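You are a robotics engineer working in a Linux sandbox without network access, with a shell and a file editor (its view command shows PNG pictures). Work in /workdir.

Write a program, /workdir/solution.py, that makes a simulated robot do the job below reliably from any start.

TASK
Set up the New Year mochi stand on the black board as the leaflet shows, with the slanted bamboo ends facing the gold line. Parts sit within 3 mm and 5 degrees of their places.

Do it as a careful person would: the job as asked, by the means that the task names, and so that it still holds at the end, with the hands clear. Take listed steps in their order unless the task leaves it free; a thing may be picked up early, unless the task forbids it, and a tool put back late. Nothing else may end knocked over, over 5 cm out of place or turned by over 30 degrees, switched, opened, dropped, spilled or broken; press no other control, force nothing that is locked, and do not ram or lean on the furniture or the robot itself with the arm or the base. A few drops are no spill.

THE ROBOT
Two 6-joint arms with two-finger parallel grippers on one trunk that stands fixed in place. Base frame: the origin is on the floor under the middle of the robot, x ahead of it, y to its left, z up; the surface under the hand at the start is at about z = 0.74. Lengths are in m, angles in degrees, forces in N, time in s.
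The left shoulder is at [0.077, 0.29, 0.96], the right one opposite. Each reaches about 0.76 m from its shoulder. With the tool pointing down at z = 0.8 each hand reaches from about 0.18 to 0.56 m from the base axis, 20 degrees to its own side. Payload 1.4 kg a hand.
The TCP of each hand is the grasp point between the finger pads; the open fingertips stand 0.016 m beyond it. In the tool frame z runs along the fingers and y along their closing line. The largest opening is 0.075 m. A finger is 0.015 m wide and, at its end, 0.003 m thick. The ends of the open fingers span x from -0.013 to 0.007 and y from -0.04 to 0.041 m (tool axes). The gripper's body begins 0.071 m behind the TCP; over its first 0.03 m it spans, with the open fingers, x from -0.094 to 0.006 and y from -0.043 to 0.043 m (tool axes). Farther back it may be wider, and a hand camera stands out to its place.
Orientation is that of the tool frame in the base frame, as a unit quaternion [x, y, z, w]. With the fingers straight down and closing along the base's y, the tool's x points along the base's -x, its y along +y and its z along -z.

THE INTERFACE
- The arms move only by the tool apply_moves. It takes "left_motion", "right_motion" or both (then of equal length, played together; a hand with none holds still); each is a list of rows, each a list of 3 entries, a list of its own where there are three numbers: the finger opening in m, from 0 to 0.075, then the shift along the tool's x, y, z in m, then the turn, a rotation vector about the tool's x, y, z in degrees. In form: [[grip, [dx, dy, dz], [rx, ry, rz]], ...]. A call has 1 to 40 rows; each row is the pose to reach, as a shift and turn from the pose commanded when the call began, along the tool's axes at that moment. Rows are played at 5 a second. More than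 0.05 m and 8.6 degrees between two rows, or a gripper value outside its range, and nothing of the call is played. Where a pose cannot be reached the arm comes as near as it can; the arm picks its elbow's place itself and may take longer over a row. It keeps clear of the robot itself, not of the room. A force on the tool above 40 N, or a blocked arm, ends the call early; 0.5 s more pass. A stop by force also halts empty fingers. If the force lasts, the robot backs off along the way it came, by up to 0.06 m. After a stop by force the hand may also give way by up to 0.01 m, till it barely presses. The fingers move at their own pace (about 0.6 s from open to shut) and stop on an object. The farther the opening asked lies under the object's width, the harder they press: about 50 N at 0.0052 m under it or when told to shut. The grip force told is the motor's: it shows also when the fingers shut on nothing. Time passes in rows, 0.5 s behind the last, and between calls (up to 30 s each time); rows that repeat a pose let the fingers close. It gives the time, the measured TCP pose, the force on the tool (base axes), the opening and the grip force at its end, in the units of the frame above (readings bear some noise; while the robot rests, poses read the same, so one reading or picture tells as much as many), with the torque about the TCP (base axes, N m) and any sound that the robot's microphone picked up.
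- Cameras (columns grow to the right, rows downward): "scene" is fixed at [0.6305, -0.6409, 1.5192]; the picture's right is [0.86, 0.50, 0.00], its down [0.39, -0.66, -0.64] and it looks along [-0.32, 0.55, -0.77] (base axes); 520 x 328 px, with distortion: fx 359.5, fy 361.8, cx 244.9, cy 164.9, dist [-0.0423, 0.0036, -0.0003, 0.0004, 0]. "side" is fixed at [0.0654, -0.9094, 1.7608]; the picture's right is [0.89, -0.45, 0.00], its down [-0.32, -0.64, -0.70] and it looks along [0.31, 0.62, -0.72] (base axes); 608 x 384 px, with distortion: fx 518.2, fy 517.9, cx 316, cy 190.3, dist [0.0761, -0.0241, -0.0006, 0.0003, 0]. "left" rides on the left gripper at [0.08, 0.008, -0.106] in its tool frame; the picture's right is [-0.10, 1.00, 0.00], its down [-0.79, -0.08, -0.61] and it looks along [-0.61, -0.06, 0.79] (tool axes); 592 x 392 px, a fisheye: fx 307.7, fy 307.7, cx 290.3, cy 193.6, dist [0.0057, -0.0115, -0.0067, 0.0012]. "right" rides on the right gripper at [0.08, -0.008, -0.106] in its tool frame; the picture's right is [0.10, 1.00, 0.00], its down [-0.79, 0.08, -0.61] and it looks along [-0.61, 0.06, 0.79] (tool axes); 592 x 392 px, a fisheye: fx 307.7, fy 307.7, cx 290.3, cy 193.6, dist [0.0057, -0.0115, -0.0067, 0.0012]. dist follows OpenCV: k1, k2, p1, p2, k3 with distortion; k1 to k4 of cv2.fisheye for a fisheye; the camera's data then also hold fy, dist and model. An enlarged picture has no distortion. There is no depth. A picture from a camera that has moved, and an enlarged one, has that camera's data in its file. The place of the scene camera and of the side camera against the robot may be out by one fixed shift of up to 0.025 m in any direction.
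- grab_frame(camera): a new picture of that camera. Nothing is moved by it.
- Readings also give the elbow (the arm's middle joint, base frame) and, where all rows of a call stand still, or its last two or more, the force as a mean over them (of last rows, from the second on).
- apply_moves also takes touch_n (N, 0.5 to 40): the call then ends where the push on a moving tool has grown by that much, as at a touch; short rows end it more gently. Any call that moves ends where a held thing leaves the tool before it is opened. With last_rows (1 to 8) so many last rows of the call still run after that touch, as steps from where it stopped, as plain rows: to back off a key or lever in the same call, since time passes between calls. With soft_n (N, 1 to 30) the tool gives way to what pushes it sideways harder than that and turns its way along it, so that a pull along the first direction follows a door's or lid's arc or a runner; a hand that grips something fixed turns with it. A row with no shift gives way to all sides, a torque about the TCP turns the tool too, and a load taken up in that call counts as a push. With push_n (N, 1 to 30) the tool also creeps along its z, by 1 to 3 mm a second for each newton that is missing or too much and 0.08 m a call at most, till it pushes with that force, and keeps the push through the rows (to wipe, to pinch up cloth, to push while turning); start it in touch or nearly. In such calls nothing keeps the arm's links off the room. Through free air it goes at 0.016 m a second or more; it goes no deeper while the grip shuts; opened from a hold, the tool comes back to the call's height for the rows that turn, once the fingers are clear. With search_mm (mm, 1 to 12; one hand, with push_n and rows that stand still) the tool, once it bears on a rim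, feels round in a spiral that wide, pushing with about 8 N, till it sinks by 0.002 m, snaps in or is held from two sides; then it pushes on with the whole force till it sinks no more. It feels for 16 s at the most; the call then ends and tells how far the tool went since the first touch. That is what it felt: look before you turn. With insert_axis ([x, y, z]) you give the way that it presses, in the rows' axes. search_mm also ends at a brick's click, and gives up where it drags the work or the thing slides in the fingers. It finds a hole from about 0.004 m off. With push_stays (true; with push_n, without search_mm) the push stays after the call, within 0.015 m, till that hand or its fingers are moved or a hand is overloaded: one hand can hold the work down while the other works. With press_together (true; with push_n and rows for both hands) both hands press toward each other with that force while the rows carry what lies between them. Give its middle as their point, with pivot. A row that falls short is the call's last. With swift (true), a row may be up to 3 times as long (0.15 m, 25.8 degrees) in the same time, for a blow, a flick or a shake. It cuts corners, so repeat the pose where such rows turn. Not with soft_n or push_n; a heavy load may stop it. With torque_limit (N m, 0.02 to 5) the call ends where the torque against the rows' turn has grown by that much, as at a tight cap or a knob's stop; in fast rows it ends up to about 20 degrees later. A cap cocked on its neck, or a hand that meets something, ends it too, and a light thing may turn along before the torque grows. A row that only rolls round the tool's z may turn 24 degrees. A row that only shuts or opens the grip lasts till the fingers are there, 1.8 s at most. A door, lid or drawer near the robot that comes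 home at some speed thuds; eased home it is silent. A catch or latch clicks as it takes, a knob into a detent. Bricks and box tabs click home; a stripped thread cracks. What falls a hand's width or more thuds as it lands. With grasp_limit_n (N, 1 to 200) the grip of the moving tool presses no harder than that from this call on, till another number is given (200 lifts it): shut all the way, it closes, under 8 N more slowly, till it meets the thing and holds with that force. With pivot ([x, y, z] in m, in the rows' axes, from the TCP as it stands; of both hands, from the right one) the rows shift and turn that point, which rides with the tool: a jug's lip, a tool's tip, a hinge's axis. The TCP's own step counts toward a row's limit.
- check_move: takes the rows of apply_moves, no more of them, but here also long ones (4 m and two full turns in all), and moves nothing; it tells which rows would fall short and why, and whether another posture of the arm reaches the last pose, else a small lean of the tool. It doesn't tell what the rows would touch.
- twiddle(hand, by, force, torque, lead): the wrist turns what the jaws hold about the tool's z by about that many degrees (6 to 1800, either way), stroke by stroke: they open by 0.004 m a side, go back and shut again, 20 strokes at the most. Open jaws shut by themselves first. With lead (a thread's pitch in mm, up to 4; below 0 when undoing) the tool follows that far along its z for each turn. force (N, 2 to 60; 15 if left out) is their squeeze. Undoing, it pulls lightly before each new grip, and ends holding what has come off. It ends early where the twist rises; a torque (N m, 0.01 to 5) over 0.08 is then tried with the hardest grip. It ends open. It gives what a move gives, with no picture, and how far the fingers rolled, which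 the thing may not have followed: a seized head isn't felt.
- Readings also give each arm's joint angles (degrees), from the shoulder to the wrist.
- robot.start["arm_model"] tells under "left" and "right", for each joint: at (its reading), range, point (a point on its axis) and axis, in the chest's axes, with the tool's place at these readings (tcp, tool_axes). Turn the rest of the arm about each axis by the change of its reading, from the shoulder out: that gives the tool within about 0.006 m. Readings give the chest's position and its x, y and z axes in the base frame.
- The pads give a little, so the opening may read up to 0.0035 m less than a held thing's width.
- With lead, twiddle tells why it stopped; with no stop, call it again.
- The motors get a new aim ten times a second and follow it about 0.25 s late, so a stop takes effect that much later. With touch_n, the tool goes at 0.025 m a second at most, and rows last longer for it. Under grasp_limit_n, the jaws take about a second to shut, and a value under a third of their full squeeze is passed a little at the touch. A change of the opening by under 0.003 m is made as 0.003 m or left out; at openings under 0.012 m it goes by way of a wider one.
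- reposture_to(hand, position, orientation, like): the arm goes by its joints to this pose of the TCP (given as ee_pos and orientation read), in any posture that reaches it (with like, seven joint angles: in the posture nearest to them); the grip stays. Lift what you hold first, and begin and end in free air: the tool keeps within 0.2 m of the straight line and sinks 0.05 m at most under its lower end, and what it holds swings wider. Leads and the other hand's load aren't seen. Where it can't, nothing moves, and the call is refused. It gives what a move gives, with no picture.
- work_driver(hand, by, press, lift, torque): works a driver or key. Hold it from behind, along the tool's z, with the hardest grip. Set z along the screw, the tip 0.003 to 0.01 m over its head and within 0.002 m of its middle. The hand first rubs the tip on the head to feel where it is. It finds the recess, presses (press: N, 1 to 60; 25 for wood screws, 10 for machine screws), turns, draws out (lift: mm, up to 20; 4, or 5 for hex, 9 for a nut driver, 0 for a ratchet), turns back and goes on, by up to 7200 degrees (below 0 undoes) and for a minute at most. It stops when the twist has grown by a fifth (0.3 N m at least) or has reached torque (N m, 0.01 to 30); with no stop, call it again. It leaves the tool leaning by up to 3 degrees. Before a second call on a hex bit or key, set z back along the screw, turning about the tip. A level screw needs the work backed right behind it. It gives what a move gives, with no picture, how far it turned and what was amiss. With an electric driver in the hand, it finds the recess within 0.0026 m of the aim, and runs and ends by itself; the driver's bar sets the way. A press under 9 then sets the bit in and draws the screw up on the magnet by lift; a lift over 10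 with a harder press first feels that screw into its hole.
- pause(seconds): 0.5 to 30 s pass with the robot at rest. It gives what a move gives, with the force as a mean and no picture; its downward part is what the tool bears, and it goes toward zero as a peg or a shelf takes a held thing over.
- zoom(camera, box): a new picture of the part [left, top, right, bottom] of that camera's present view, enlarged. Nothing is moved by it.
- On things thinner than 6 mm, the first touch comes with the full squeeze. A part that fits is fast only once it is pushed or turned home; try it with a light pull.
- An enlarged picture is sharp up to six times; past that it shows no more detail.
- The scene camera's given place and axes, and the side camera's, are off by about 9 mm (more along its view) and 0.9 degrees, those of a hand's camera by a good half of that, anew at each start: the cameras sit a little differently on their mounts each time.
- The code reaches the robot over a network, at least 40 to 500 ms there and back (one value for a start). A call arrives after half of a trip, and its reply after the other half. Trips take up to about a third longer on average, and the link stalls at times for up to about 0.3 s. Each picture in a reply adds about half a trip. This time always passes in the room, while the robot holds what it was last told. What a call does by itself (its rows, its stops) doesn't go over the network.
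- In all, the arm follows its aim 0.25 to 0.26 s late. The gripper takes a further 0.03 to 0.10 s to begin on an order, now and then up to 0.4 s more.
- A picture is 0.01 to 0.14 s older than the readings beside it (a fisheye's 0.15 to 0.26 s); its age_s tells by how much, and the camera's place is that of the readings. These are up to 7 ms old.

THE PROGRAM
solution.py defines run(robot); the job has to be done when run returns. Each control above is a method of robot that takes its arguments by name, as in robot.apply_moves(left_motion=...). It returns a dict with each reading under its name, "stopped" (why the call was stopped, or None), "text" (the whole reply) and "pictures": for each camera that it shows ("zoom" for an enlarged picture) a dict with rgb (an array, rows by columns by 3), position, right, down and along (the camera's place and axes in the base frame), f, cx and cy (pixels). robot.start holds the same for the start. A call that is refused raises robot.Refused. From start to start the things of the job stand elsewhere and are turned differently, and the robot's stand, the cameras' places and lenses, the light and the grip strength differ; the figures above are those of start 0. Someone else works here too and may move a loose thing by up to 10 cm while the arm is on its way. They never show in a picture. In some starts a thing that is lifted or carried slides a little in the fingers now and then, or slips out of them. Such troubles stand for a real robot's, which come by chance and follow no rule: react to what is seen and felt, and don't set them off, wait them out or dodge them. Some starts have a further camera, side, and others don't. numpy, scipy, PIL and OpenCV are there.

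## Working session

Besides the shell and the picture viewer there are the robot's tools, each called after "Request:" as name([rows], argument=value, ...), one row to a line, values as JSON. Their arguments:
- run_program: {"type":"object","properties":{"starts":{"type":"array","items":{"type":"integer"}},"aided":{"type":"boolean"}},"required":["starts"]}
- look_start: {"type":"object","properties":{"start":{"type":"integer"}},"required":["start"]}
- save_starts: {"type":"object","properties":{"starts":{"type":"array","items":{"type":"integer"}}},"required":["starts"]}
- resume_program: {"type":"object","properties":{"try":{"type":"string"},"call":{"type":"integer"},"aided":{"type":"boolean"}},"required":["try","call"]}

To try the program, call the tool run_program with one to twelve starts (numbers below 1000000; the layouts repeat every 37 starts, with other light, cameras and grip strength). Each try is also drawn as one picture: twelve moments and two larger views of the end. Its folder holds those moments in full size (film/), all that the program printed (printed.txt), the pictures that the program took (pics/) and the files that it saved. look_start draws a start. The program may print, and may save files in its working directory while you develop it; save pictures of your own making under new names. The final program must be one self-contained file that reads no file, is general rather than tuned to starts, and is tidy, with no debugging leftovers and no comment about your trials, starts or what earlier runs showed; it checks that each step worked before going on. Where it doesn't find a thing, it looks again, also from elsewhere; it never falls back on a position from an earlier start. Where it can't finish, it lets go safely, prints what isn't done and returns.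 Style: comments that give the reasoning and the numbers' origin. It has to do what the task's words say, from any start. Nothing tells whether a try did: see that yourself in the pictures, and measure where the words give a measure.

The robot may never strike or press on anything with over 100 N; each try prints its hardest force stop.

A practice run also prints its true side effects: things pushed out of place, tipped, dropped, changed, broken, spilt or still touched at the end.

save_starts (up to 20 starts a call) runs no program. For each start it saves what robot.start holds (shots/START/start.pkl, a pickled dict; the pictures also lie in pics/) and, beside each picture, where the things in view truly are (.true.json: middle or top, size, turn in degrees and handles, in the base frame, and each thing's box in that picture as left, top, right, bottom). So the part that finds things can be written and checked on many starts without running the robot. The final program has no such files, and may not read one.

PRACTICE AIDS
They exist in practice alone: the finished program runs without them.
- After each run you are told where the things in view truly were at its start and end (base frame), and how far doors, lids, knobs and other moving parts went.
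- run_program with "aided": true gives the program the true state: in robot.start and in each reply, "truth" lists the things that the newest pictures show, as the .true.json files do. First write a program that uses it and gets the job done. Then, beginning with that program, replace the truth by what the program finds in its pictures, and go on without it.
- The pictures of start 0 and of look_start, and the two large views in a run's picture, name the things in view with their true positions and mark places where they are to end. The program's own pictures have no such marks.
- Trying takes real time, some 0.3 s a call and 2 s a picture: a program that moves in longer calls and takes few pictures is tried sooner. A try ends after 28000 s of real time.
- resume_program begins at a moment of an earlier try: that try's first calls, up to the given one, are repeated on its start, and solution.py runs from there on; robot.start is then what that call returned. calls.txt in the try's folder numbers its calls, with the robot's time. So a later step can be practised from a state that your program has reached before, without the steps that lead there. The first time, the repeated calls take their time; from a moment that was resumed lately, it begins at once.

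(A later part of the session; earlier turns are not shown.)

```bash
cd /workdir && cat src/50_shapes.py exp/hook.py
```

```text
# ---------------------------------------------------------------- the things and the hand
# Sizes are in mm, measured in close pictures from several sides. A part's origin is the middle of
# its foot, and its axes are the board's once it stands in its place: x away from the gold line.

def square(half, z):
    return rectangle((-half, half), (-half, half), z)


def circle(radius, z, x=0, y=0):
    return ellipse([x, y, z], [radius, 0, 0], [0, radius, 0])


def quarters(points):
    return [np.array(points, float) @ turn(2, k * np.pi / 2).T for k in range(4)]


def octagon(half, corner, z):
    return np.vstack(quarters([(half, -corner, z), (half, corner, z)]))


def stroke(a, b, outward, kind, step=2):
    return edge_points(MM * np.array([a]), MM * np.array([b]), unit(np.array([outward], float)), kind, step * MM)


def board_shape():
    """The origin is the middle of the red block, on the board's top face."""
    slab = cuboid((-70, 82), (-130, 130), (-22, 0))
    block = Solid(MM * np.vstack([square(22.2, 0), square(22.2, 8.6), square(21, 10)]))
    gold = [figure(circle(r, 0.5, y=y), WARM, 3, hollow=r < 22) for y in (-98, 98) for r in (24.1, 19.9)]
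    gold += [figure(rectangle((-64.1, -59.7), (-122.2, 122.2), 0.5), WARM, 4)]
    gold += [figure(rectangle((62, 70.2), y, 0.5), WARM) for y in ((7.6, 20.1), (-20.1, -7.6))]
    return Shape([slab, block], gold, [(block, RED), (slab, COOL)], 3)


def pedestal_shape():
    section = (28, 0), (28, 48), (24.4, 48), (23.05, 47.2), (23.05, 0)
    walls = [Solid(MM * wall) for wall in quarters([(x, s * x, z) for s in (1, -1) for x, z in section])]
    marks = [figure(square(28, 48), LIGHT), figure(square(23.05, 47.2), LIGHT, hollow=True)]
    marks += [figure(dot, RED, 1.5) for dot in quarters(ellipse([28.2, 0, 24], [0, 9.1, 0], [0, 0, 9.1]))]
    marks += [stroke(a, b, a * [1, 1, 0], ANY) for a, b in quarters([(28, 28, 2), (28, 28, 46)])]
    return Shape(walls, marks)


def dish_shape():
    outer, inner = octagon(52, 36.4, 26), octagon(48.7, 33.95, 26)
    walls = [Solid(MM * np.array([(x, y, z) for x, y, _ in (outer[i - 1], outer[i], inner[i - 1], inner[i])
                                  for z in (8.2, 26)])) for i in range(8)]
    floor = Solid(MM * np.vstack([octagon(52, 36.4, 8.2), octagon(52, 36.4, 11.9)]))
    marks = [figure(outer, LIGHT, 3), figure(inner, LIGHT, 3, hollow=True), figure(octagon(52, 36.4, 8.2), ANY, 3)]
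    marks += [figure(np.vstack(quarters([(r, 0, 12.4)])), RED, 3, hollow=r < 40) for r in (47.4, 39)]
    return Shape(walls + [floor, cuboid((-22, 22), (-22, 22), (0, 8.2))], marks)


def mochi_shape(radius, height):
    """Two quarter ellipses that meet at 0.45 of the height, between a flat foot and a flat top."""
    arc = np.linspace(0, np.pi / 2, 7)
    profile = [(0.89 + 0.11 * np.cos(a), 0.45 - 0.375 * np.sin(a)) for a in arc[::2]]
    profile += [(0.52 + 0.48 * np.cos(a), 0.45 + 0.567 * np.sin(a)) for a in arc[1:]]
    body = lathe(np.array(profile) * (radius, height), sides=40)
    return Shape([body], outlines=[(body, PALE)], step=1.5)


def squashed(shape, direction, ratio):
    """A mochi in the grip: it narrows along the closing line and keeps its other sizes."""
    body = Solid(shape.corners @ (np.eye(3) - (1 - ratio) * np.outer(direction, direction)))
    return Shape([body], outlines=[(body, PALE)], step=1.5)


def orange_shape():
    body = lathe([(9.7, 0), (15.4, 9.9), (15.55, 15.75), (12.6, 22.65), (8.4, 24.5)], sides=40)
    leaf = Solid(MM * np.array([(s * half, -along, z) for along, half in ((0, 0), (5, 4.05), (11.1, 3.6), (15.1, 0))
                                for s in (1, -1) for z in (25.8, 26.4)]))
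    return Shape([body, leaf], outlines=[(body, WARM), (leaf, GREEN)], step=1)


def posy_shape():
    pot = lathe([(18, 0), (18, 29.4), (17.3, 30.1)], sides=32)
    stalks, marks = [], [figure(circle(16.9, 30.3), GREEN)]
    for z, way in itertools.product((13.5, 22.5), (1, -1)):  # the two cords round the pot
        marks.append(figure(circle(18.3, z + way), DARK))
        marks[-1][:, 6:9] = way * UP
    for middle in (6.9, 0, 92.3), (-4.16, 6.62, 74.3), (-4.16, -6.62, 62.3):
        def cut(r, middle=np.array(middle)):
            return ellipse(middle, [r, 0, 1.486 * r], [0, r, 0], 24)
        stalks.append(Solid(MM * np.vstack([cut(6.1), cut(6.1) * [1, 1, 0] + [0, 0, 30.1]])))
        marks += [figure(cut(r) + [0, 0, 0.2], LIGHT, 1.5, hollow=r < 5) for r in (6, 3.76)]
    return Shape([pot] + stalks, marks, [(stalk, GREEN) for stalk in stalks] + [(pot, ANY)])


FAN_HUB = np.array([0, 0, 108.3])


def fan_shape():
    """The leaf has ten ribs, red and gold by turns, with the two middle ones red."""
    angles = np.linspace(-65, 65, 11) * DEG
    rim = FAN_HUB + 52 * np.c_[0 * angles, np.sin(angles), np.cos(angles)]
    leaf = Solid(MM * np.vstack([np.vstack([rim, FAN_HUB]) + [x, 0, 0] for x in (1.5, -1.5)]))
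    stem = cuboid((-2, 2), (-5, 5), (0, 116))
    marks = [stroke(0.7 * FAN_HUB + 0.3 * rim[i] + [x, 0, 0], rim[i] + [x, 0, 0],
                    way * np.array([0, np.cos(angles[i]), -np.sin(angles[i])]), RED, 3)
             for x in (1.6, -1.6) for i, way in zip((1, 2, 3, 4, 6, 7, 8, 9), itertools.cycle((1, -1)))]
    return Shape([leaf, stem], marks, [(leaf, WARM), (stem, RED)])


IN_HOLDER = standing(0, 0, 7 * MM)  # the fan's pose in its stone holder


def holder_shape():
    stone = cuboid((-28, 28), (-33, 33), (0, 34))
    return Shape([stone], outlines=[(stone, COOL)])


def leaflet_shape():
    tent = Solid(MM * np.array([(x, y, z) for y in (-210, 210) for x, z in ((-96.5, 0), (96.5, 0), (0, 265))]))
    face = [(-95.8, -210, 2), (-95.8, 210, 2), (0, 210, 265), (0, -210, 265)]
    return Shape([tent], [figure(np.array(face) - [0.5, 0, 0], PALE, 6)])


# The hand, in the tool frame. The fingers are given shut; the first lies on the side of +y.
FINGER_SECTIONS = (16, -6.4, 2.7), (-11.3, -25, 7.5), (-38, -46, 18.7), (-57, -94, 26), (-72, -94, 26)  # z, back, thickness
FINGERS = [[Solid(MM * np.array([(x, side * y, z) for z, back, thick in sections for x in (7, back) for y in (0, thick)]))
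            for sections in (FINGER_SECTIONS[:2], FINGER_SECTIONS[1:3], FINGER_SECTIONS[2:])] for side in (1, -1)]
PALM = [cuboid((-94, 13), (-44, 44), (-100, -70)), lathe([(32, -200), (32, -100)], (-44, 0), 8)]
CAMERA = [cuboid((-10, 102), (-24, 24), (-150, -103))]


def fingers_shape():
    """The outline of the open fingers, as their own camera sees it."""
    path = np.array([(-41.3, 37.5, -35), (-6.4, 37.5, 15.9), (7, 37.5, 15.5), (7, 40.2, 15.5), (7, 45, -11.3), (7, 54.9, -35)])
    outward = np.array([(-1, 0, 1), (0, 0, 1), (0, 0, 1), (0, 3, 1), (0, 3, 1)])
    marks = [stroke(path[i] * mirror, path[i + 1] * mirror, outward[i] * mirror, DARK, step)
             for mirror in ((1, 1, 1), (1, -1, 1)) for i, step in enumerate((2, 0.8, 0.4, 1.5, 1.5))]
    return Shape(PALM, marks)


def hand_points():
    """Points on the hand for clearance: the place with shut fingers, the side to which it moves as they open, and
    the room it needs, which grows away from the fingertips, as the error of the hand's direction does."""
    groups = [(solid.surface(step), side) for finger, side in zip(FINGERS, (1, -1))
              for solid, step in zip(finger, (6 * MM, 12 * MM, 24 * MM))]
    groups += [(solid.surface(24 * MM), 0) for solid in PALM + CAMERA]
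    points = np.vstack([group for group, _ in groups])
    sides = np.concatenate([np.full(len(group), side) for group, side in groups])
    return points, np.outer(sides, (0, 1, 0)), 0.06 * np.linalg.norm(points - (0, 0, 0.012), axis=1)


HAND_POINTS, HAND_SIDES, HAND_ROOM = hand_points()


# ---------------------------------------------------------------- the parts and how to hold them

GAP = 7 * MM  # between each open finger and the part


def opening_for(width):
    return np.minimum(width + 2 * GAP, OPEN)


def pinch(point, heading, tilt, depth, floor=0):
    """The tool's pose for a grip at a point of a part (mm), that deep between the pads. The fingers close
    level, across the heading, and lean that far along it (degrees); their tips stay above the floor."""
    R = turn(2, heading * DEG) @ turn(1, -tilt * DEG) @ FINGERS_DOWN
    T = pose(R, MM * (np.array(point) - R @ (-0.3 * depth, 0, 16 - depth)))
    lowest = apply(T, MM * np.array([(7, 0, 16), (-6.4, 0, 16)]))[:, 2].min()
    return shifted(T, max(0, floor * MM - lowest) * UP)


def round_grips(width, height, depth, floor, headings, tilts=range(-20, 51, 10)):
    return [(pinch((0, 0, height), heading, tilt, depth, floor), width) for heading in headings for tilt in tilts]


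def dish_grips():
    """The dish is too wide for the hand, so it is held by its wall; the walls at the corners lie farther out."""
    return [(pinch(turn(2, wall * DEG) @ (60.5 if wall % 90 else 50.35, 0, 20), wall + way, tilt, 5, 15), 3.5)
            for wall in range(0, 360, 45) for way in (90, -90) for tilt in range(-20, 51, 10)]


def fan_grips():
    """By the faces of the leaf, from above or from either side; by a corner of it, which leaves room for
    the other hand; or by the stem's edges, which reaches farther."""
    grips = []
    for way, tilt in itertools.product((1, -1), range(-95, 96, 5)):
        for radius, spoke, depth in [(30, np.clip(tilt, -45, 45), 12)] + [(39, 51 * np.sign(tilt), 10)] * (abs(tilt) >= 35):
            grips.append((pinch(FAN_HUB + turn(0, way * spoke * DEG) @ (0, 0, radius), 90 * way, tilt, depth), 3))
    return grips + [(pinch((0, 0, z), heading, tilt, 6), 10) for heading in (0, 180) for z, tilt in ((72, 60), (72, 70), (80, 75))]


class Thing:
    def __init__(self, name, shape, patch=None):
        self.name, self.shape, self.patch, self.pose = name, shape, patch, None
        self.box = np.array(list(itertools.product(*zip(shape.corners.min(0), shape.corners.max(0)))))
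        points = np.vstack([solid.surface(8 * MM) for solid in shape.solids])
        self.points = points[np.unique(np.floor(points / (8 * MM)), axis=0, return_index=True)[1]]


class Part(Thing):
    """A part of the stand. Places: its foot on the board (mm). Turns: how many headings look the same.
    Sink: how deep it goes into or over what carries it (mm). Squeeze: the grip's limit (N)."""

    def __init__(self, name, shape, patch, places, turns, sink, squeeze, grips):
        super().__init__(name, shape, patch)
        self.turns, self.sink, self.squeeze, self.free_shape = turns, sink * MM, squeeze, shape
        self.places = np.array([standing(*MM * np.array(place), k * 2 * np.pi / turns) for place in places for k in range(turns)])
        tools, widths = np.array([T for T, _ in grips]), MM * np.array([width for _, width in grips])
        hands = apply(tools, HAND_POINTS + HAND_SIDES * opening_for(widths)[:, None, None] / 2)
        clear = distances(hands, HAND_ROOM, [(np.eye(4), shape.solids)])[:, 1] > 0
        self.grips, self.widths = tools[clear], widths[clear]
        self.doubts = np.zeros((2, len(self.grips)))  # for each arm and grip; grows when a move with it fails
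        self.middle = self.box.mean(0) * UP
        self.done, self.lost, self.tries = False, False, 0

    def doubt(self, arm, grip):
        apart = offset(self.grips, grip) / ([15 * MM] * 3 + [25 * DEG] * 3)
        self.doubts[int(arm.side == "right")] += np.exp(-np.sum(apart ** 2, 1))

    def alike(self, T, near):
        """Of the poses that look like T, the one whose heading is nearest to another pose's."""
        turned = yaw_of(inv(T) @ near)
        return T @ standing(0, 0, 0, turned - (0 if self.turns > 4 else wrap(turned, 2 * np.pi / self.turns)))


def parts_in_order():
    """The parts in the leaflet's order. Soft food keeps a dent from 7 N on."""
    around = range(0, 360, 18)
    return [Part("pedestal", pedestal_shape(), Patch(IS_DARK, 30, (900, 7000)), [(0, 0, 0)], 4, 10, 25,
                 round_grips(56, 30, 14, 12, range(0, 360, 90))),
            Part("dish", dish_shape(), Patch(IS_WHITE, 13, (700, 4000)), [(0, 0, 40)], 4, 8, 50, dish_grips()),
            Part("large mochi", mochi_shape(29, 23), Patch(IS_WHITE, 12, (900, 3500)), [(0, 0, 51.5)], 20, 0, 3,
                 round_grips(57, 10, 8, 2, around)),
            Part("small mochi", mochi_shape(22, 19), Patch(IS_WHITE, 10, (500, 2200)), [(0, 0, 74.5)], 20, 0, 3,
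                 round_grips(43, 8, 7, 1.5, around)),
            Part("orange", orange_shape(), Patch(IS_ORANGE, 11, (200, 1500)), [(0, 0, 93.5)], 1, 0, 4,
                 round_grips(30, 13, 7, 4, range(18, 378, 36))),
            Part("fan", fan_shape(), Patch(IS_RED, 122, (700, 5500)), [(66, 0, -17)], 1, 17, 50, fan_grips()),
            *(Part("posy", posy_shape(), Patch(IS_GREEN, 52, (300, 2500)), [(0, 98, -7), (0, -98, -7)], 1, 7, 25,
                   round_grips(36, 22, 8, 13, range(0, 360, 15), range(10, 61, 10))) for _ in range(2))]


import pickle, time, traceback
_L={'f':None,'r':None,'views':[], 'job':None}
def _log(*a):
    _L['f'].write(' '.join(str(x) for x in a)+'\n'); _L['f'].flush()
def _v6(d): return '[%s | %s]'%(' '.join('%.1f'%(x/MM) for x in d[:3]),' '.join('%.1f'%(x/DEG) for x in d[3:]))
class _Logged:
    def __init__(s,robot): s.r=robot; s.start=robot.start; s.Refused=robot.Refused; s.n=0; s.t=0; s.truth=None; s.f=open('calls_text.txt','w')
    def __getattr__(s,name):
        def call(**kw):
            s.n+=1; r=getattr(s.r,name)(**kw); s.t=r.get('time_s',s.t); s.last=r
            if r.get('pictures') and name=='grab_frame': s.truth=r.get('truth')
            s.f.write(f'--- {s.n} {name} '+' '.join(f'{k}={len(v)} rows, last {np.round(np.r_[v[-1][0],v[-1][1],v[-1][2]],4).tolist()}' if k.endswith('motion') else f'{k}={v}' for k,v in kw.items())+'\n'+r['text']+'\n'); s.f.flush()
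            if r.get('stopped'): _log('   !! stopped',s.n,r['stopped'])
            for l in r['text'].split('\n'):
                if 'sound' in l.lower() or 'hear' in l.lower() or 'short by' in l: _log('   !!',s.n,l[:200])
            return r
        return call
_TN={'pedestal':('wooden pedestal',0),'dish':('offering dish',0),'large mochi':('large round mochi',0),'small mochi':('small round mochi',0),'orange':('little orange',90),'fan':('paper fan',90),'posy':('bamboo posy',90)}
def _truth(part,T):
    """estimate minus truth, both relative to the board"""
    tr=_L['r'].truth; sc=_L['job'].scene
    if not tr or part.name not in _TN: return ''
    for t in tr:
        if t['name']=='lacquer board': _L['B']=standing(t['centre'][0]-.006,t['centre'][1],.762,(t['yaw']+90)*DEG)
    c=[t for t in tr if t['name']==_TN[part.name][0]]
    if not c or 'B' not in _L: return ''
    E=_L['B']@inv(sc.board.pose)@T; mid=apply(E,np.array([0,0,part.box[:,2].max()/2]))
    t=min(c,key=lambda t:np.linalg.norm(np.array(t['centre'])-mid))
    return 'est-truth %.1f %.1f z%.1f yaw %.1f lean %.1f/%s'%(*((mid-t['centre'])[:2]/MM),(E[2,3]-t['foot_top_z'][0])/MM,wrap(yaw_of(E)-(t['yaw']+_TN[part.name][1])*DEG,2*np.pi/part.turns)/DEG if part.turns<5 else 0,lean_of(E)/DEG,t.get('tilt'))
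def _wrap(cls,name,before=None,after=None):
    if not hasattr(cls,name): return
    old=getattr(cls,name)
    def new(self,*a,**k):
        if before: before(self,*a,**k)
        r=old(self,*a,**k)
        if after: after(r,self,*a,**k)
        return r
    setattr(cls,name,new)
def _at(): return '@%d t%.0f'%(_L['r'].n,_L['r'].t)
_fit0=fit
def fit(views,shape,T,spread,*a):
    f=_fit0(views,shape,T,spread,*a); _L['fit']=f; _L['guess']=T; return f
def _keep(view):
    sc=_L['job'].scene
    _L['views'].append(dict(n=_L['r'].n,side=view.arm.side,pic={k:v for k,v in list(_L['r'].last['pictures'].values())[0].items()},q=view.q,lag=view.lag,opening=view.opening,camera=view.camera,tool=view.tool(),errors=view.arm.errors.copy(),drift=view.arm.drift,
        poses=[t.pose for t in (sc.board,sc.leaflet,sc.holder,*sc.parts)],other=(sc.other(view.arm).q,sc.other(view.arm).aim,sc.other(view.arm).width,sc.other(view.arm).errors.copy()),truth=_L['r'].truth,hold=view.arm.hold if view.arm.load else None))
_wrap(Eyes,'whole',after=lambda r,s,*a,**k:_keep(r)); _wrap(Eyes,'close_up',after=lambda r,s,*a,**k:_keep(r))
_wrap(Eyes,'calibrate',after=lambda r,s,v:_log('calibrated',r,[len(x) for x in s.calibration.records.values()],len(s.calibration.tips),_at()))
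_wrap(Eyes,'find',after=lambda r,s,p,v,*a,**k:_log('  find',p.name,len(v),'none' if r is None else 'q%.2f n%d (%.3f %.3f %.0f) %s'%(r.quality,r.count,*r.pose[:2,3],yaw_of(r.pose)/DEG,_truth(p,r.pose))))
_wrap(Eyes,'see_board',after=lambda r,s,v:_log('  board',r,'q%.2f n%d'%(_L['fit'].quality,_L['fit'].count),'seen',_v6(offset(_L['fit'].pose,_L['guess'])),'drift',_v6(offset(v.arm.drift@s.scene.board.pose,s.scene.board.pose))))
_wrap(Eyes,'measure',after=lambda r,s,p,*a,**k:_log('  measure',p.name,_at(),'q%.2f n%d'%(_L['fit'].quality,_L['fit'].count),'NONE' if r is None else _v6(offset(r,p.pose))+' '+_truth(p,r)))
def _plan(m,s,p,*a,**k):
    d=lambda T:'%d/%d'%(lean_of(-T)/DEG,m.arm.room(m.arm.joints_for(T))/DEG)
    _log('PLAN',p.name,_at(),m.arm.side,'cost %.1f'%m.cost,d(p.pose@m.grip),'held' if s.hand_with(p) else '','>',d(m.goal@m.grip),'goal',np.round((inv(s.board.pose)@m.goal)[:3,3]/MM).tolist(),'handover' if m.taker else '')
_wrap(Scene,'plan',after=_plan)
_wrap(Arm,'approach',after=lambda r,s,T,*a,**k:_log('  approach',_at(),_v6(offset(s.tool(),T))))
_wrap(Arm,'nudge',after=lambda r,s,g,p,t:_log('  nudge',_v6(offset(s.tool()@pose(p=p),g@pose(p=p)))))
_wrap(Arm,'set_grip',after=lambda r,s,o,*a,**k:_log('  grip',_at(),'%.1f -> %.1f mm %.1f N'%(o/MM,s.width/MM,s.squeeze)))
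_wrap(Scene,'misplacement',after=lambda r,s,p:_log('  MISPLACED',p.name,'%.2f'%r))
_wrap(Arm,'feels_load',after=lambda r,s:r or _log('  feels',r,'%.1f mm %.1f N'%(s.width/MM,s.squeeze)))
_wrap(Job,'watch',after=lambda r,s,a,p:_log('  watch',_at(),a.side,'face %.2f'%abs(unit(apply(p.pose,p.middle)-(a.tool()@a.seat())[:3,3])@p.pose[:3,0])))
_wrap(Job,'seated',after=lambda r,s,p,m,*a,**k:_log('  SEATED',r,_v6(m)))
_L['moves']=[]
def _f0(s,path,*a,**k): _L['m']=dict(n=_L['r'].n,side=s.side,q0=s.q.copy(),at0=s.joints(),aim0=s.aim.copy(),way0=s.way.copy(),path=np.array(path),errors=s.errors.copy(),by=traceback.extract_stack(limit=3)[0].name,load=s.load and s.load.name)
def _f1(r,s,path,*a,**k): _L['moves'].append(dict(_L['m'],q1=s.q.copy(),at1=s.joints(),aim1=s.aim.copy(),way1=s.way.copy(),stopped=r))
_wrap(Arm,'follow',_f0,_f1)
_wrap(Job,'__init__',after=lambda r,s,robot:_L.update(job=s))
_T0=Trouble.__init__
def _T(self,*a): _log('TROUBLE',_at(),*a); _T0(self,*a)
Trouble.__init__=_T
_run0=run
def run(robot):
    _L['f']=open('log.txt','w'); _L['r']=_Logged(robot)
    try: _run0(_L['r'])
    except Exception: _log(traceback.format_exc()); print('EXC',traceback.format_exc().split('\n')[-2][-70:])
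    _log('END',_at(),'cpu %.0f'%time.process_time())
    pickle.dump((_L['views'],{k:v for k,v in robot.start.items() if k!='pictures'}),open('views.pkl','wb')); pickle.dump(_L['moves'],open('moves.pkl','wb'))
def _snap():
    j=_L['job']; sc=j.scene
    S=dict(n=_L['r'].n,arms=[{k:(sc.parts.index(v) if k=='load' and v is not None else v) for k,v in a.__dict__.items() if k not in('robot','kin')} for a in j.arms],
           things=[{k:v for k,v in t.__dict__.items() if k in('pose','lost','done','tries','doubts')} for t in (sc.board,sc.leaflet,sc.holder,*sc.parts)])
    _L.setdefault('snaps',[]).append(pickle.loads(pickle.dumps(S))); pickle.dump(_L['snaps'],open('snaps.pkl','wb'))
_wrap(Scene,'plan',before=lambda *a,**k:_snap()); _wrap(Job,'watch',before=lambda *a,**k:_snap())
_T1=Trouble.__init__
def _T2(self,*a): _snap(); _T1(self,*a)
Trouble.__init__=_T2
_wrap(Arm,'stir',after=lambda r,s,T:_log('  stir',_at(),_v6(offset(s.tool(),shifted(T,6*MM*UP)))))
_wrap(Job,'inspect',before=lambda s:_log('INSPECT',_at()))
```

```bash
cd /workdir && cat src/40_vision.py src/60_calibration.py
```

```text
# ---------------------------------------------------------------- pictures, and fitting a shape's edges to them

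# How the logarithm of (red, green, blue) changes from outside an edge to inside it. Ratios of
# colours don't change with the light, the exposure or the camera's colour cast.
LIGHT, DARK, RED, GREEN, WARM, COOL, PALE, ANY = range(8)
CONTRAST = np.array([[0.4, 0.4, 0.2], [-0.4, -0.4, -0.2], [1.2, -1.2, 0], [-1.5, 1.5, 0],
                     [1, 0, -1], [-1, 0, 1], [-0.4, 0, 1.1], [0, 0, 0]])
GAMMA = 1.7  # with this, blurred edges lie where they should


class View:
    """A picture with its lens, the camera's pose, and the things that may stand in the way."""

    def __init__(self, picture, camera, screens=()):
        self.rgb = np.asarray(picture["rgb"])
        self.camera, self.screens = camera, list(screens)
        self.f = np.array([picture["f"], picture.get("fy", picture["f"])])
        self.centre = np.array([picture["cx"], picture["cy"]])
        self.dist = np.r_[picture.get("dist", []), np.zeros(5)][:5]
        self.fisheye = picture.get("model") == "fisheye"
        self.blurred = {0: (self.rgb.astype(np.float32) / 255) ** GAMMA}

    @property
    def eye(self):
        return self.camera[:3, 3]

    def distortion(self, r):
        k = self.dist
        return np.polyval([k[3], k[2], k[1], k[0], 1] if self.fisheye else [k[4], k[1], k[0], 1], np.minimum(r * r, 2))

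    def project(self, P):
        C = (P - self.eye) @ self.camera[:3, :3]
        side = np.hypot(C[..., 0], C[..., 1]) + 1e-12
        r = np.arctan2(side, C[..., 2]) if self.fisheye else side / np.maximum(C[..., 2], 1e-4)
        return C[..., :2] * (r * self.distortion(r) / side)[..., None] * self.f + self.centre

    def rays(self, uv):
        xy = (uv - self.centre) / self.f
        r = seen = np.linalg.norm(xy, axis=-1, keepdims=True)
        for _ in range(6):
            r = seen / self.distortion(r)
        angle = r if self.fisheye else np.arctan(r)
        return np.concatenate([unit(xy) * np.sin(angle), np.cos(angle)], -1) @ self.camera[:3, :3].T

    def on_level(self, uv, z):
        rays = self.rays(uv)
        return self.eye + rays * (z - self.eye[2]) / np.minimum(rays[..., 2:], -1e-3)

    def shows(self, P, ignore=None):
        """Which points lie in the picture (a fisheye's is a disc of 57 degrees) with nothing known before them."""
        uv, size = self.project(P), self.rgb.shape[1::-1]
        shown = np.all((uv > 3) & (uv < np.array(size) - 4), -1)
        shown &= unit(P - self.eye) @ self.camera[:3, 2] > np.cos(57 * DEG)
        for owner, T, solids, grow in self.screens:
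            if owner is not ignore and shown.any():
                back = inv(T)
                for solid in solids:
                    shown[shown] = ~solid.hides(apply(back, self.eye), apply(back, P[shown]), grow)
        return shown

    def colours(self, uv, blur=0):
        """Linear colours at an array (rows, columns, 2) of pixels, from the picture blurred by 0, 1, 2, 4... pixels."""
        level = 0 if blur < 0.7 else 2 ** int(round(np.log2(max(blur, 1))))
        if level not in self.blurred:
            self.blurred[level] = cv2.GaussianBlur(self.blurred[0], None, level)
        return cv2.remap(self.blurred[level], uv.astype(np.float32), None, cv2.INTER_LINEAR,
                         borderMode=cv2.BORDER_REPLICATE)


def logs(colours):
    return np.log(colours + 0.012) / GAMMA  # the floor keeps the grain of black areas down


def edge_points(a, b, outward, kind, step):
    """Points one step apart along the lines from a to b; each row: place, direction, outward direction, kind."""
    lengths = np.linalg.norm(b - a, axis=1)
    ends = np.cumsum(lengths)
    along = np.arange(step / 2, lengths.sum(), step)
    i = np.searchsorted(ends, along)
    direction = unit(b - a)[i]
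    return np.c_[b[i] - direction * (ends[i] - along)[:, None], direction, outward[i], np.full(len(i), kind)]


def figure(corners, kind, step=2, hollow=False):
    """The border of a flat convex figure, given in mm; the kind tells how its inside (or, if hollow, its outside) looks."""
    a = np.asarray(corners, float) * MM
    b = np.roll(a, -1, 0)
    away, along = a - a.mean(0), unit(b - a)
    outward = unit(away - along * (away * along).sum(1)[:, None])
    return edge_points(a, b, -outward if hollow else outward, kind, step * MM)


def rectangle(x, y, z):
    return [(x[0], y[0], z), (x[1], y[0], z), (x[1], y[1], z), (x[0], y[1], z)]


def ellipse(centre, u, v, sides=48):
    angles = np.arange(sides)[:, None] * 2 * np.pi / sides
    return centre + np.cos(angles) * u + np.sin(angles) * v


class Shape:
    """What a thing looks like: painted or sharp edges, bodies whose outlines show, and the solids it is made of."""

    def __init__(self, solids, marks=(), outlines=(), step=2):
        self.solids, self.outlines, self.step = solids, outlines, step * MM
        self.marks = np.vstack([np.zeros((0, 10)), *marks])
        self.corners = np.vstack([solid.points for solid in solids])

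    def edges(self, view, T):
        """The edge points that the view should show if the shape stands at T, and what share that is of all."""
        eye = apply(inv(T), view.eye)
        E = np.vstack([self.marks[:0]] + [edge_points(*body.outline(eye), kind, self.step) for body, kind in self.outlines])
        E = E[(E[:, 2] > self.corners[:, 2].min() + 0.1 * MM) | (E[:, 8] > -0.2)]  # a foot is lost in its shadow
        if np.linalg.norm(eye) / view.f[0] > 0.3 * MM:
            E = E[(E[:, 9] != PALE) | (E[:, 8] > -0.05)]  # and so is a white underside, unless much enlarged
        E = np.vstack([self.marks, E])
        for solid in self.solids:
            E = E[~solid.hides(eye, E[:, :3], -0.15 * MM)]
        E = np.c_[apply(T, E[:, :3]), E[:, 3:6] @ T[:3, :3].T, E[:, 6:9] @ T[:3, :3].T, E[:, 9]]
        shown = view.shows(E[:, :3], self)
        return E[shown], shown.sum() / max(len(E), 1)


class Sighting:
    """The picture's profiles across a shape's expected edges, and how the edges would shift with its pose."""
    TAPS = np.arange(-16, 17)

    def __init__(self, view, shape, T, reach, seat=np.eye(4)):
        E, self.share = shape.edges(view, T @ seat)
        P, self.kind = E[:, :3], E[:, 9].astype(int)
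        self.uv = view.project(P)
        shift = np.stack([view.project(P + d) - self.uv for d in np.eye(3) * 1e-5], -1) * 1e5
        along = unit(np.einsum("nij,nj->ni", shift, E[:, 3:6]))
        across = along[:, ::-1] * [-1, 1]
        self.across = across * np.sign(np.einsum("ni,nij,nj->n", across, shift, E[:, 6:9]) + 1e-9)[:, None]
        gain = np.einsum("ni,nij->nj", self.across, shift)
        self.count = len(E)
        if self.count < 12:
            return
        # Offsets count in pixels, or in the shapes' own accuracy of 0.35 mm where a pixel is finer than that.
        grain = max(1, 0.35 * MM * np.linalg.norm(gain, axis=1).mean())
        self.J = np.c_[gain, np.cross(P - T[:3, 3], gain)] / grain
        self.step = max(0.5, 2.5 * np.sqrt(np.mean(np.sum((self.J @ reach) ** 2, 1))) / 14)
        pitch = self.step * grain
        taps = self.uv[:, None] + self.TAPS[:, None] * pitch * self.across[:, None]
        self.profile = sum(view.colours(taps + k * pitch * 2 * along[:, None], 0.7 * pitch) for k in (-1, 0, 1)) / 3
        change = self.slope(logs(self.profile))
        wanted = np.einsum("ntc,nc->nt", change, CONTRAST[self.kind])
        other = np.linalg.norm(change, axis=2) * np.where(self.kind >= PALE, 0.6, 0.12)[:, None]
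        self.strength = np.maximum(wanted, other)  # an edge of another kind counts too, but far less

    @staticmethod
    def slope(values):
        return values[:, :-4] + values[:, 1:-3] / 2 - values[:, 3:-1] / 2 - values[:, 4:]

    def vote(self, nudges):
        """How well each nudge of the pose lays the edges on changes of the right kind."""
        merit = self.strength / (self.strength + 0.25)
        taps = np.clip(np.rint(self.J @ nudges.T / self.step).astype(int) + 14, 0, 28)
        return np.take_along_axis(merit, taps, 1).mean(0)

    def nearest(self):
        """For each point: the offset of the best edge near it, in pixels, and how clear that edge is (0 to 1)."""
        s, rows = self.strength, np.arange(self.count)
        peak = np.zeros(s.shape, bool)
        peak[:, 2:-2] = (s[:, 2:-2] >= s[:, 1:-3]) & (s[:, 2:-2] > s[:, 3:-1])
        rank = peak * np.sqrt(s) * np.exp(-(self.TAPS[2:-2] / 8.0) ** 2)
        j = np.clip(rank.argmax(1), 2, 26)
        clear = np.clip(s[rows, j] * peak[rows, j] / 0.15 - 0.2, 0, 1)
        # The logarithm draws an edge toward its dark side, so its exact place comes from the linear colours.
        change = self.slope(self.profile)
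        linear = np.einsum("ntc,nc->nt", change, change[rows, j])
        for _ in range(2):
            j = np.clip(j + np.argmax([linear[rows, j + k] for k in (-1, 0, 1)], 0) - 1, 1, 27)
        a, b, c = (linear[rows, j + k] for k in (-1, 0, 1))
        return (j - 14 + np.clip((a - c) / np.minimum(2 * (a - 2 * b + c), -1e-12), -1, 1)) * self.step, clear


Fit = collections.namedtuple("Fit", "pose information quality count share")
TRIALS = np.random.default_rng(0).normal(size=(1500, 6)) * np.linspace(0, 1.3, 1500)[:, None] ** 0.3


def fit(views, shape, T, spread, riders=()):
    """The shape's pose, from a guess that is off by about the spread. Riders are further shapes, with their poses on it.
    Votes over random nudges find the right edges; robust least squares then lays the shape on them.
    The quality is the share of the expected edge points that have a clear edge within a pixel."""
    guess, prior, reach = T, inv(spread @ spread.T), spread.copy()
    fine_rounds = 0
    while fine_rounds < 3:
        sightings = [Sighting(view, member, T, reach, seat) for view in views for member, seat in [(shape, np.eye(4)), *riders]]
        sightings = [s for s in sightings if s.count >= 12]
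        if not sightings:
            return Fit(T, np.zeros((6, 6)), 0.0, 0, 0.0)
        if max(s.step for s in sightings) > 0.5:
            nudges = TRIALS @ reach.T
            strayed = (offset(T, guess) + nudges) @ inv(spread).T
            votes = np.average([s.vote(nudges) for s in sightings], 0, [s.count for s in sightings])
            votes -= 0.002 * np.sum(strayed ** 2, 1)
            T = nudged(T, nudges[np.argsort(votes)[-5:]].mean(0))
        else:
            J, d = np.vstack([s.J for s in sightings]), np.zeros(6)
            found, clear = np.hstack([s.nearest() for s in sightings])
            for scale in (3, 2, 1.4, 1, 1)[2 * (fine_rounds > 0):]:
                weight = clear / (1 + ((found - J @ d) / scale) ** 2) ** 2
                information = J.T @ (J * weight[:, None])
                trust = max(1, len(J) / 60) * prior  # neighbouring points err together, so only some 60 count
                d = np.linalg.solve(information + trust, J.T @ (weight * found) - trust @ offset(T, guess))
            T, fine_rounds = nudged(T, d), fine_rounds + 1
        reach *= 0.5
    return Fit(T, information, np.mean(clear * (np.abs(found - J @ d) < 1)), len(J), max(s.share for s in sightings))


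def spread(across, up, lean, yaw):
    """Uncertainty of a pose, from mm and degrees: each column is a nudge by which it is likely to be off."""
    return np.diag([across * MM, across * MM, up * MM, lean * DEG, lean * DEG, yaw * DEG])


def spread_about(T, frame, shifts, turns):
    """The same for a pose that shifts along the axes of another frame, and turns about them."""
    axes = frame[:3, :3]
    return np.block([[axes * shifts * MM, np.cross(axes.T, (T - frame)[:3, 3]).T * turns * DEG],
                     [np.zeros((3, 3)), axes * turns * DEG]])


def climb(views, shape, T, spread, riders=()):
    """Fits again from each result for as long as that helps, which carries a poor guess farther."""
    best = fit(views, shape, T, spread, riders)
    for _ in range(3):
        found = best if best.quality > 0.85 else fit(views, shape, best.pose, spread, riders)
        if found.quality < best.quality + 0.02:
            break
        best = found
    return best


# A patch of colour that gives a thing away: weights that make its colour, as against the table's,
# exceed 1; its height over the thing's foot in mm; and the least and most area it shows, in mm squared.
Patch = collections.namedtuple("Patch", "colour height areas")
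IS_RED, IS_WHITE, IS_ORANGE = CONTRAST[RED] / 0.55, CONTRAST[PALE] / 0.55, CONTRAST[WARM] / 0.33
IS_GREEN, IS_DARK = np.array([-1, 2, -1]) / 0.45, CONTRAST[DARK] / 0.25


def patches(view, patch, foot):
    """Where the foot would be for each such patch in the view. Dark patches are not sought on known things."""
    table = np.mgrid[0.3:0.62:0.02, -0.5:0.5:0.02, TABLE_Z:1].reshape(3, -1).T
    table = table[view.shows(table)]
    if not len(table):
        return table
    colour = logs(view.blurred[0]) - np.median(logs(view.colours(view.project(table)[None], 2))[0], 0)
    mask = (colour @ patch.colour > 1).astype(np.uint8)
    if patch.colour is IS_DARK:
        v, u = np.nonzero(mask)
        mask[v, u] = view.shows(view.on_level(np.c_[u, v], foot - 0.01))
        mask = cv2.morphologyEx(mask, cv2.MORPH_OPEN, np.ones((3, 3)))
    size = 9 if patch.colour is IS_DARK or patch.height > 100 else 3  # joins a pedestal's faces, a fan's ribs
    _, _, stats, middles = cv2.connectedComponentsWithStats(cv2.morphologyEx(mask, cv2.MORPH_CLOSE, np.ones((size, size))))
    P = view.on_level(middles, foot + patch.height * MM)
    areas = stats[:, cv2.CC_STAT_AREA] * (np.linalg.norm(P - view.eye, axis=1) / view.f[0] / MM) ** 2
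    return P[(areas > patch.areas[0]) & (areas < patch.areas[1])] - patch.height * MM * UP


# ---------------------------------------------------------------- calibration

FINGERTIPS = np.array([0, 0, 0.012])


class Calibration:
    """Finds both arms' errors and the board's place together, from pictures of the board and of the fingers."""

    def __init__(self, arms):
        self.arms = arms
        self.records = {arm: [] for arm in arms}
        self.tips = {}

    def add(self, view, found):
        # Edges are good to about 0.5 pixels; the error model itself to 0.25 mm and 0.05 degrees.
        noise = np.linalg.inv(found.information / 0.5 ** 2 + np.eye(6)) + np.diag([0.25 * MM] * 3 + [0.05 * DEG] * 3) ** 2
        self.records[view.arm].append((view.q, view.lag, view.camera, found.pose, np.linalg.cholesky(np.linalg.inv(noise)).T))

    def misfit(self, arm, errors, board):
        """Weighted differences between what the arm saw and what it should have; errors and board are stacks."""
        parts = [(errors - ERROR_MEAN) / ERROR_SPREAD]
        seat = arm.seat(errors)
        if arm in self.tips:
            parts.append((apply(seat, self.tips[arm][None])[:, 0] - FINGERTIPS) / (0.3 * MM))
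        if self.records[arm]:
            q, lag, assumed, seen, weights = map(np.array, zip(*self.records[arm]))
            cameras = arm.stand(errors)[:, None] @ arm.kin.forward(q + arm.slack(q, lag, errors[:, None])) @ seat[:, None]
            miss = np.einsum("nij,knj->kni", weights, offset(assumed @ inv(cameras) @ board[:, None], seen))
            parts.append(miss.reshape(len(errors), -1))
        return np.hstack(parts)

    def solve(self, board):
        """Updates the arms' errors and returns the board's pose."""
        x = np.r_[self.arms[0].errors, self.arms[1].errors, board[:2, 3], yaw_of(board)]
        scale = np.r_[ERROR_SPREAD, ERROR_SPREAD, 0.01, 0.01, 0.05]
        for _ in range(4):
            X = x + np.vstack([np.zeros(len(x)), np.diag(scale) * 1e-3])
            boards = pose(turn(2, X[:, -1]), np.c_[X[:, -3:-1], np.full(len(X), board[2, 3])])
            R = np.hstack([self.misfit(arm, errors, boards) for arm, errors in zip(self.arms, np.split(X[:, :-3], 2, 1))])
            x = x - scale * np.linalg.lstsq((R[1:] - R[0]).T * 1e3, R[0], rcond=None)[0]
        self.arms[0].errors, self.arms[1].errors = np.split(x[:-3], 2)
        return standing(x[-3], x[-2], board[2, 3], x[-1])
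```

```bash
cd /workdir && ls; ls tries | tail -8; cat tmp/sim.py; cat tmp/sumr.py; cat tmp/ed.py; cat tmp/snap.py tmp/rv.py
```

```text
bak
build.py
dev.py
exp
mont.py
pics
plot.py
runs
shots
solution.py
src
start0
tmp
tune.py
# the whole job with perfect arms and eyes: tests plans and ways
from q4 import *
def dry(n,jit=0,seed=0,verbose=False):
    job=Job(Stub(load_start(n))); sc=job.scene; fill(sc,layout(n)); out=[]; rng=np.random.default_rng(seed)
    if sc.leaflet.pose is None: sc.leaflet.pose=standing(sc.board.pose[0,3]+.25,sc.board.pose[1,3]+(.07 if n in(16,18) else -.03),.74)
    if jit:
        for p in rng.choice(sc.parts,jit,replace=False):
            if p is sc.fan: continue
            for _ in range(50):
                a=rng.uniform(0,7); T=shifted(p.pose,rng.uniform(.03,.1)*np.array([np.cos(a),np.sin(a),0]))@standing(0,0,0,rng.uniform(-.5,.5))
                if distances(apply(T,p.points),0,sc.bodies([p]))[1:].min()>.015 and .3<T[0,3]<.69: p.pose=T; break
    lim={('fore','fore'):150,('fore','wrist'):135,('fore','roll'):125,('wrist','wrist'):118,('roll','wrist'):112,('fing','fore'):58,('fore','palm'):65,('fing','upper'):135,('palm','upper'):135,('cam','upper'):110,('fing','wrist'):52,('palm','wrist'):45,('cam','fore'):50,('cam','wrist'):30}
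    tt=[0]
    def mk(a):
        a.errors=np.zeros(30)
        def follow(path,rest=0):
            if a.room(np.asarray(path)).min() < -3 * DEG: raise Trouble('reach')
            o=sc.other(a); tt[0]+=.2*(len(path)+rest)+.5
            if not near(o.tool(),lookout(o,*PARK),30,30):
                for q in np.asarray(path)[::-3]:
                    P=pairs(*((q,o.q,a.grip,o.grip) if a is job.arms[0] else (o.q,q,o.grip,a.grip)))
                    bad=[(k,round(P[k]/MM)) for k in lim if P[k]<lim[k]*MM]
                    if bad: out.append('GUARD%s'%bad); break
            a.q=a.aim=np.array(path[-1]); a.width=a.grip if a.load is None else a.width
        def set_grip(o,rows=2,**k): a.grip=o; a.width=o if o else job.w
        a.follow=follow; a.set_grip=set_grip; a.astray=False; a.q=a.aim=a.joints_for(lookout(a,*PARK))
    for a in job.arms: mk(a)
    job.survey=lambda:None
    job.eyes.whole=job.eyes.see_board=lambda *a:None; job.eyes.measure=lambda p,*a:p.pose
    r0=job.recover
    def recover(t): out.append('TROUBLE %s'%t); r0(t)
    job.recover=recover
    def look(arms,part,*a):
        sc.things(); return part.pose
    job.look=look
    g0=job.grasp
    def grasp(part,move): job.w=move.width-1*MM; g0(part,move)
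    job.grasp=grasp; job.seated=lambda *a:True
    p0=sc.plan
    def plan(p,*a,**k):
        m=p0(p,*a,**k); out.append('%s%s%s %.1f'%(p.name[:3],'H' if m.taker else '*' if m.goal[2,3]<.7405 else '',m.arm.side[0],m.cost)); return m
    sc.plan=plan
    w0=sc.way
    def way(a,g):
        r=w0(a,g)
        if r is not None and r[1]<TRAVEL_SPEED: out.append('tight')
        return r
    sc.way=way
    wa=job.watch
    def watch(a,p): wa(a,p); out.append('face %.2f'%abs(unit(apply(p.pose,p.middle)-(a.tool()@a.seat())[:3,3])@p.pose[:3,0]))
    job.watch=watch
    t0=time.time()
    try: job.work()
    except Trouble as e: out.append('TROUBLE %s'%e)
    print(n,seed,'%.0fs/%.0fs'%(time.time()-t0,tt[0]),' | '.join(out),'OK' if all(p.done for p in sc.parts) else 'NOT DONE',flush=True)
    return job
if __name__=='__main__':
    for a in sys.argv[1:]: dry(*map(int,a.split(':')))
# compact summary of a run's logs
import sys,glob,re
for d in sorted(glob.glob(f'/workdir/runs/{sys.argv[1]}_start*'),key=lambda d:int(d.split('start')[1])):
    if len(sys.argv)>2 and d.split('start')[1] not in sys.argv[2:]: continue
    out=[]; last=''
    for l in open(d+'/log.txt'):
        l=l.rstrip()
        if l.startswith('PLAN'):
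            m=re.match(r'PLAN (.*) @(\d+) t\d+ (\w)\w+ cost (\S+)',l); out.append('| %s@%s%s%s'%(m.group(1)[:3],m.group(2),m.group(3),'*' if ('-22.0]' in l or 'handover' in l) else ''))
        elif 'measure' in l:
            last=l
            if 'NONE' in l: out.append('NONE')
        elif 'SEATED False' in l: out.append('unseated')
        elif 'MISPLACED' in l:
            m=re.search(r'est-truth (\S+) (\S+)',last); out.append(l.split()[-1]+('(%s,%s)'%m.groups() if m else ''))
        elif 'board False' in l: out.append('nb')
        elif '!!' in l: out.append('!'+('left' if 'left the tool' in l else l[6:90]))
        elif l.startswith(('TROUBLE','END','NOTE')) or 'Error' in l: out.append('<'+l[:110]+'>')
    print(d.split('start')[1],' '.join(out))
def sub(f,a,b):
    f=f if f.startswith('/') else '/workdir/'+f if f.startswith(('exp','tmp')) else '/workdir/src/'+f
    s=open(f).read(); assert s.count(a)==1,(f,a,s.count(a)); open(f,'w').write(s.replace(a,b))
from p1 import *
def snap(run,n=None):
    S=pickle.load(open(f'/workdir/runs/{run}/snaps.pkl','rb')); S=S[-1] if n is None else [s for s in S if s['n']==n][0]
    st=pickle.load(open(f'/workdir/runs/{run}/views.pkl','rb'))[1]
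    job=Job(Stub(st)); sc=job.scene
    for a,d in zip(job.arms,S['arms']):
        a.__dict__.update(d); a.load=None if d['load'] is None else sc.parts[d['load']]
    for t,d in zip((sc.board,sc.leaflet,sc.holder,*sc.parts),S['things']): t.__dict__.update(d)
    return job
import sys; sys.path.insert(0,'/workdir/tmp'); sys.path.insert(0,'/workdir')
from dev import *
_SC={}
class Run:
    def __init__(s,name):
        s.V,st=pickle.load(open(f'/workdir/runs/{name}/views.pkl','rb')); s.stub=Stub(st)
        s.arms=[Arm(s.stub,x) for x in('left','right')]; s.sc=Scene(s.arms); s.eyes=Eyes(s.stub,s.sc); s.by={v['n']:v for v in s.V}
    def view(s,n):
        d=s.by[n]; a=s.arms[d['side']=='right']; o=s.sc.other(a); sc=s.sc
        a.q,a.aim,a.width,a.errors,a.drift=d['q'],d['q']+d['lag'],d['opening'],d['errors'],d['drift']; o.q,o.aim,o.width,o.errors=d['other']; o.drift=np.eye(4)
        for t,T in zip((sc.board,sc.leaflet,sc.holder,*sc.parts),d['poses']): t.pose=T
        return s.eyes.update([HandView(d['pic'],a)])[0]
    def part(s,name): return [p for p in s.sc.parts if p.name==name][0]
    def img(s,n,names=(),scale=1):
        v=s.view(n); im=draw(v,[(t.shape,t.pose) for t in s.sc.things() if t.name in names],scale,1); cv2.putText(im,str(n),(5,20),0,.6,(0,255,0),2); return im
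TN={'pedestal':('wooden pedestal',0),'dish':('offering dish',0),'large mochi':('large round mochi',0),'small mochi':('small round mochi',0),'orange':('little orange',90),'fan':('paper fan',90),'posy':('bamboo posy',90)}
def truth(R,n,part):
    """true pose (upright) of the part in the scene frame of view n"""
    B=[t for v in R.V for t in v['truth'] or [] if t['name']=='lacquer board'][0]; B=standing(B['centre'][0]-.006,B['centre'][1],.762)
    G=R.sc.board.pose@inv(B); c=[t for t in R.by[n]['truth'] if t['name']==TN[part.name][0]]
    if not c: return None
    t=min(c,key=lambda t:np.linalg.norm(apply(G,np.array(t['centre']))-part.pose[:3,3]))
    return G@standing(*t['centre'][:2],t['centre'][2]-t['size'][2]/2 if t.get('tilt',0) else t['foot_top_z'][0],(t['yaw']+TN[part.name][1])*DEG)ls: cannot access 'tries': No such file or directory
```

View /workdir/start0/pics/000_scene.png

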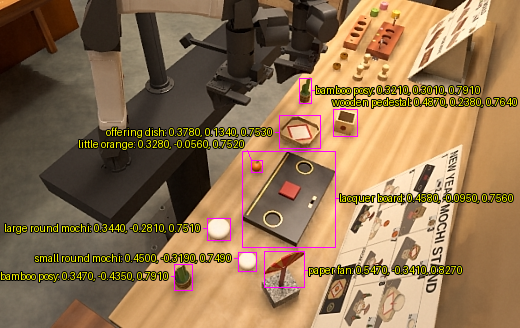

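```bash
cd /workdir && ls runs | tail -12; cat runs/021_start*/log.txt | grep '!!' | cut -c1-330 | sed 's/[0-9]\+/N/g' | sort | uniq -c | sort -rn | head -20; python3 tmp/sumr.py 021
```

```text
018_start1
019_start1
020_start1
020_start16
020_start18
020_start5
021_start0
021_start18
021_start2
021_start3
021_start4
021_start5
      2    !! stopped N stopped in row N (right hand): the held thing left the tool; the commanded pose is now the measured one
      1    !! stopped N stopped in row N (left hand): the held thing left the tool; the commanded pose is now the measured one
0 | ped@20l 0.16(0.5,0.0) | dis@43r 0.27(-0.5,-0.4) | lar@66r 0.64(-0.3,-0.2) | sma@88r 0.62(-1.2,-0.7) | ora@106r 0.57(0.3,-0.7) | fan@126r 1.48(0.4,0.6) | fan@164r 0.51(-0.0,0.9) | pos@200l 0.33(0.9,0.8) | pos@227r 0.26(-0.7,-0.5) 0.37(0.5,0.9) 0.29(0.5,0.5) 0.69(-0.1,0.6) 0.49(-0.3,0.9) 0.40(0.0,0.9) 0.69(0.8,0.8) 0.29(0.5,0.7) 0.50(0.3,-0.4) <END @273 t428 cpu 34>
2 | ped@20l 0.28(0.8,-0.1) | dis@45l 0.49(0.4,-0.3) | lar@72r <TROUBLE @84 t159 the large mochi has slipped out of the fingers> | lar@105r unseated unseated unseated 0.92(0.2,0.6) | lar@154r 0.68(-0.3,0.7) | sma@177r 0.50(0.1,-0.3) | ora@201r 0.45(0.6,0.9) | fan@228r* | fan@252l unseated unseated 1.16(0.6,0.9) | fan@318l unseated unseated unseated unseated <TROUBLE @421 t690 the fan won't go into its place> | fan@421l unseated unseated unseated unseated <TROUBLE @499 t807 the fan won't go into its place> | fan@499l* | fan@514r unseated 0.52(1.3,0.9) | pos@569l <TROUBLE @584 t975 the posy has slipped out of the fingers> <TROUBLE @622 t1061 not found: posy> <TROUBLE @658 t1147 not found: posy> <TROUBLE @694 t1234 not found: posy> <TROUBLE @730 t1320 not found: posy> <END @731 t1329 cpu 87>
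3 | ped@20l 0.18(0.4,0.4) | dis@44l 0.44(-0.2,0.2) | lar@72r | lar@85r NONE <TROUBLE @88 t153 the large mochi isn't in the hand as it should be> | lar@89r NONE <TROUBLE @92 t158 the large mochi isn't in the hand as it should be> | lar@93r* NONE <TROUBLE @99 t169 the large mochi isn't in the hand as it should be> | lar@100r* NONE <TROUBLE @103 t176 the large mochi isn't in the hand as it should be> | lar@104r* NONE <TROUBLE @110 t185 the large mochi isn't in the hand as it should be> <END @112 t192 cpu 27>
4 | ped@20r NONE <TROUBLE @23 t54 the pedestal isn't where it was> | ped@27l 0.11(0.3,0.0) | dis@50l 0.35(-0.0,1.1) | lar@78r 0.81(-0.3,0.6) | lar@104r 0.78(0.1,-0.1) | lar@122r unseated unseated 0.65(0.5,-1.6) | sma@159r 0.97(0.2,-0.6) | sma@181r 0.54(0.4,-1.0) | ora@202r | ora@205r 0.24(0.7,0.1) | fan@222r | fan@236r 2.12(2.3,-0.4) | fan@266r unseated 1.26(1.7,-0.4) | fan@323r 0.59(1.6,-0.6) | pos@358l* | pos@375l 0.62(0.5,1.0) | pos@401r 0.73(1.0,-0.7) | pos@429r 0.31(-0.4,-1.2) 0.33(0.7,0.5) 0.36(1.8,-0.7) 0.58(2.0,0.8) NONE NONE 0.50(2.6,0.4) 1.14(1.9,1.3) 0.73(-0.3,-2.9) <END @476 t863 cpu 66>
5 | ped@20r 0.14(0.2,-0.1) | dis@42l unseated 0.26(-0.4,0.6) | lar@86r 0.37(-1.1,-0.0) | sma@111r 0.62(-1.4,0.4) | ora@131r 0.77(-0.3,-0.2) | ora@152r 0.50(-0.4,0.4) <TROUBLE @173 t321 no grip takes the fan toward its place> <TROUBLE @173 t321 no grip takes the fan toward its place> <TROUBLE @173 t321 no grip takes the fan toward its place> <TROUBLE @173 t321 no grip takes the fan toward its place> <TROUBLE @173 t321 no grip takes the fan toward its place> <END @174 t327 cpu 27>
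18 | ped@20l 0.18(0.5,0.0) | dis@40l 0.33(-0.1,-0.4) | lar@63r <TROUBLE @76 t141 the large mochi has slipped out of the fingers> | lar@97r unseated NONE <TROUBLE @120 t216 the large mochi isn't in the hand as it should be> | lar@121r 1.14(0.2,0.5) | lar@130l nb NONE | lar@138l nb NONE | lar@145l unseated unseated NONE <TROUBLE @191 t316 the large mochi isn't in the hand as it should be> | lar@192l NONE <TROUBLE @198 t323 the large mochi isn't in the hand as it should be> | lar@199l* NONE <TROUBLE @202 t331 the large mochi isn't in the hand as it should be> | lar@203l* NONE <TROUBLE @209 t342 the large mochi isn't in the hand as it should be> | lar@210l* NONE <TROUBLE @213 t347 the large mochi isn't in the hand as it should be> <END @215 t354 cpu 32>
```

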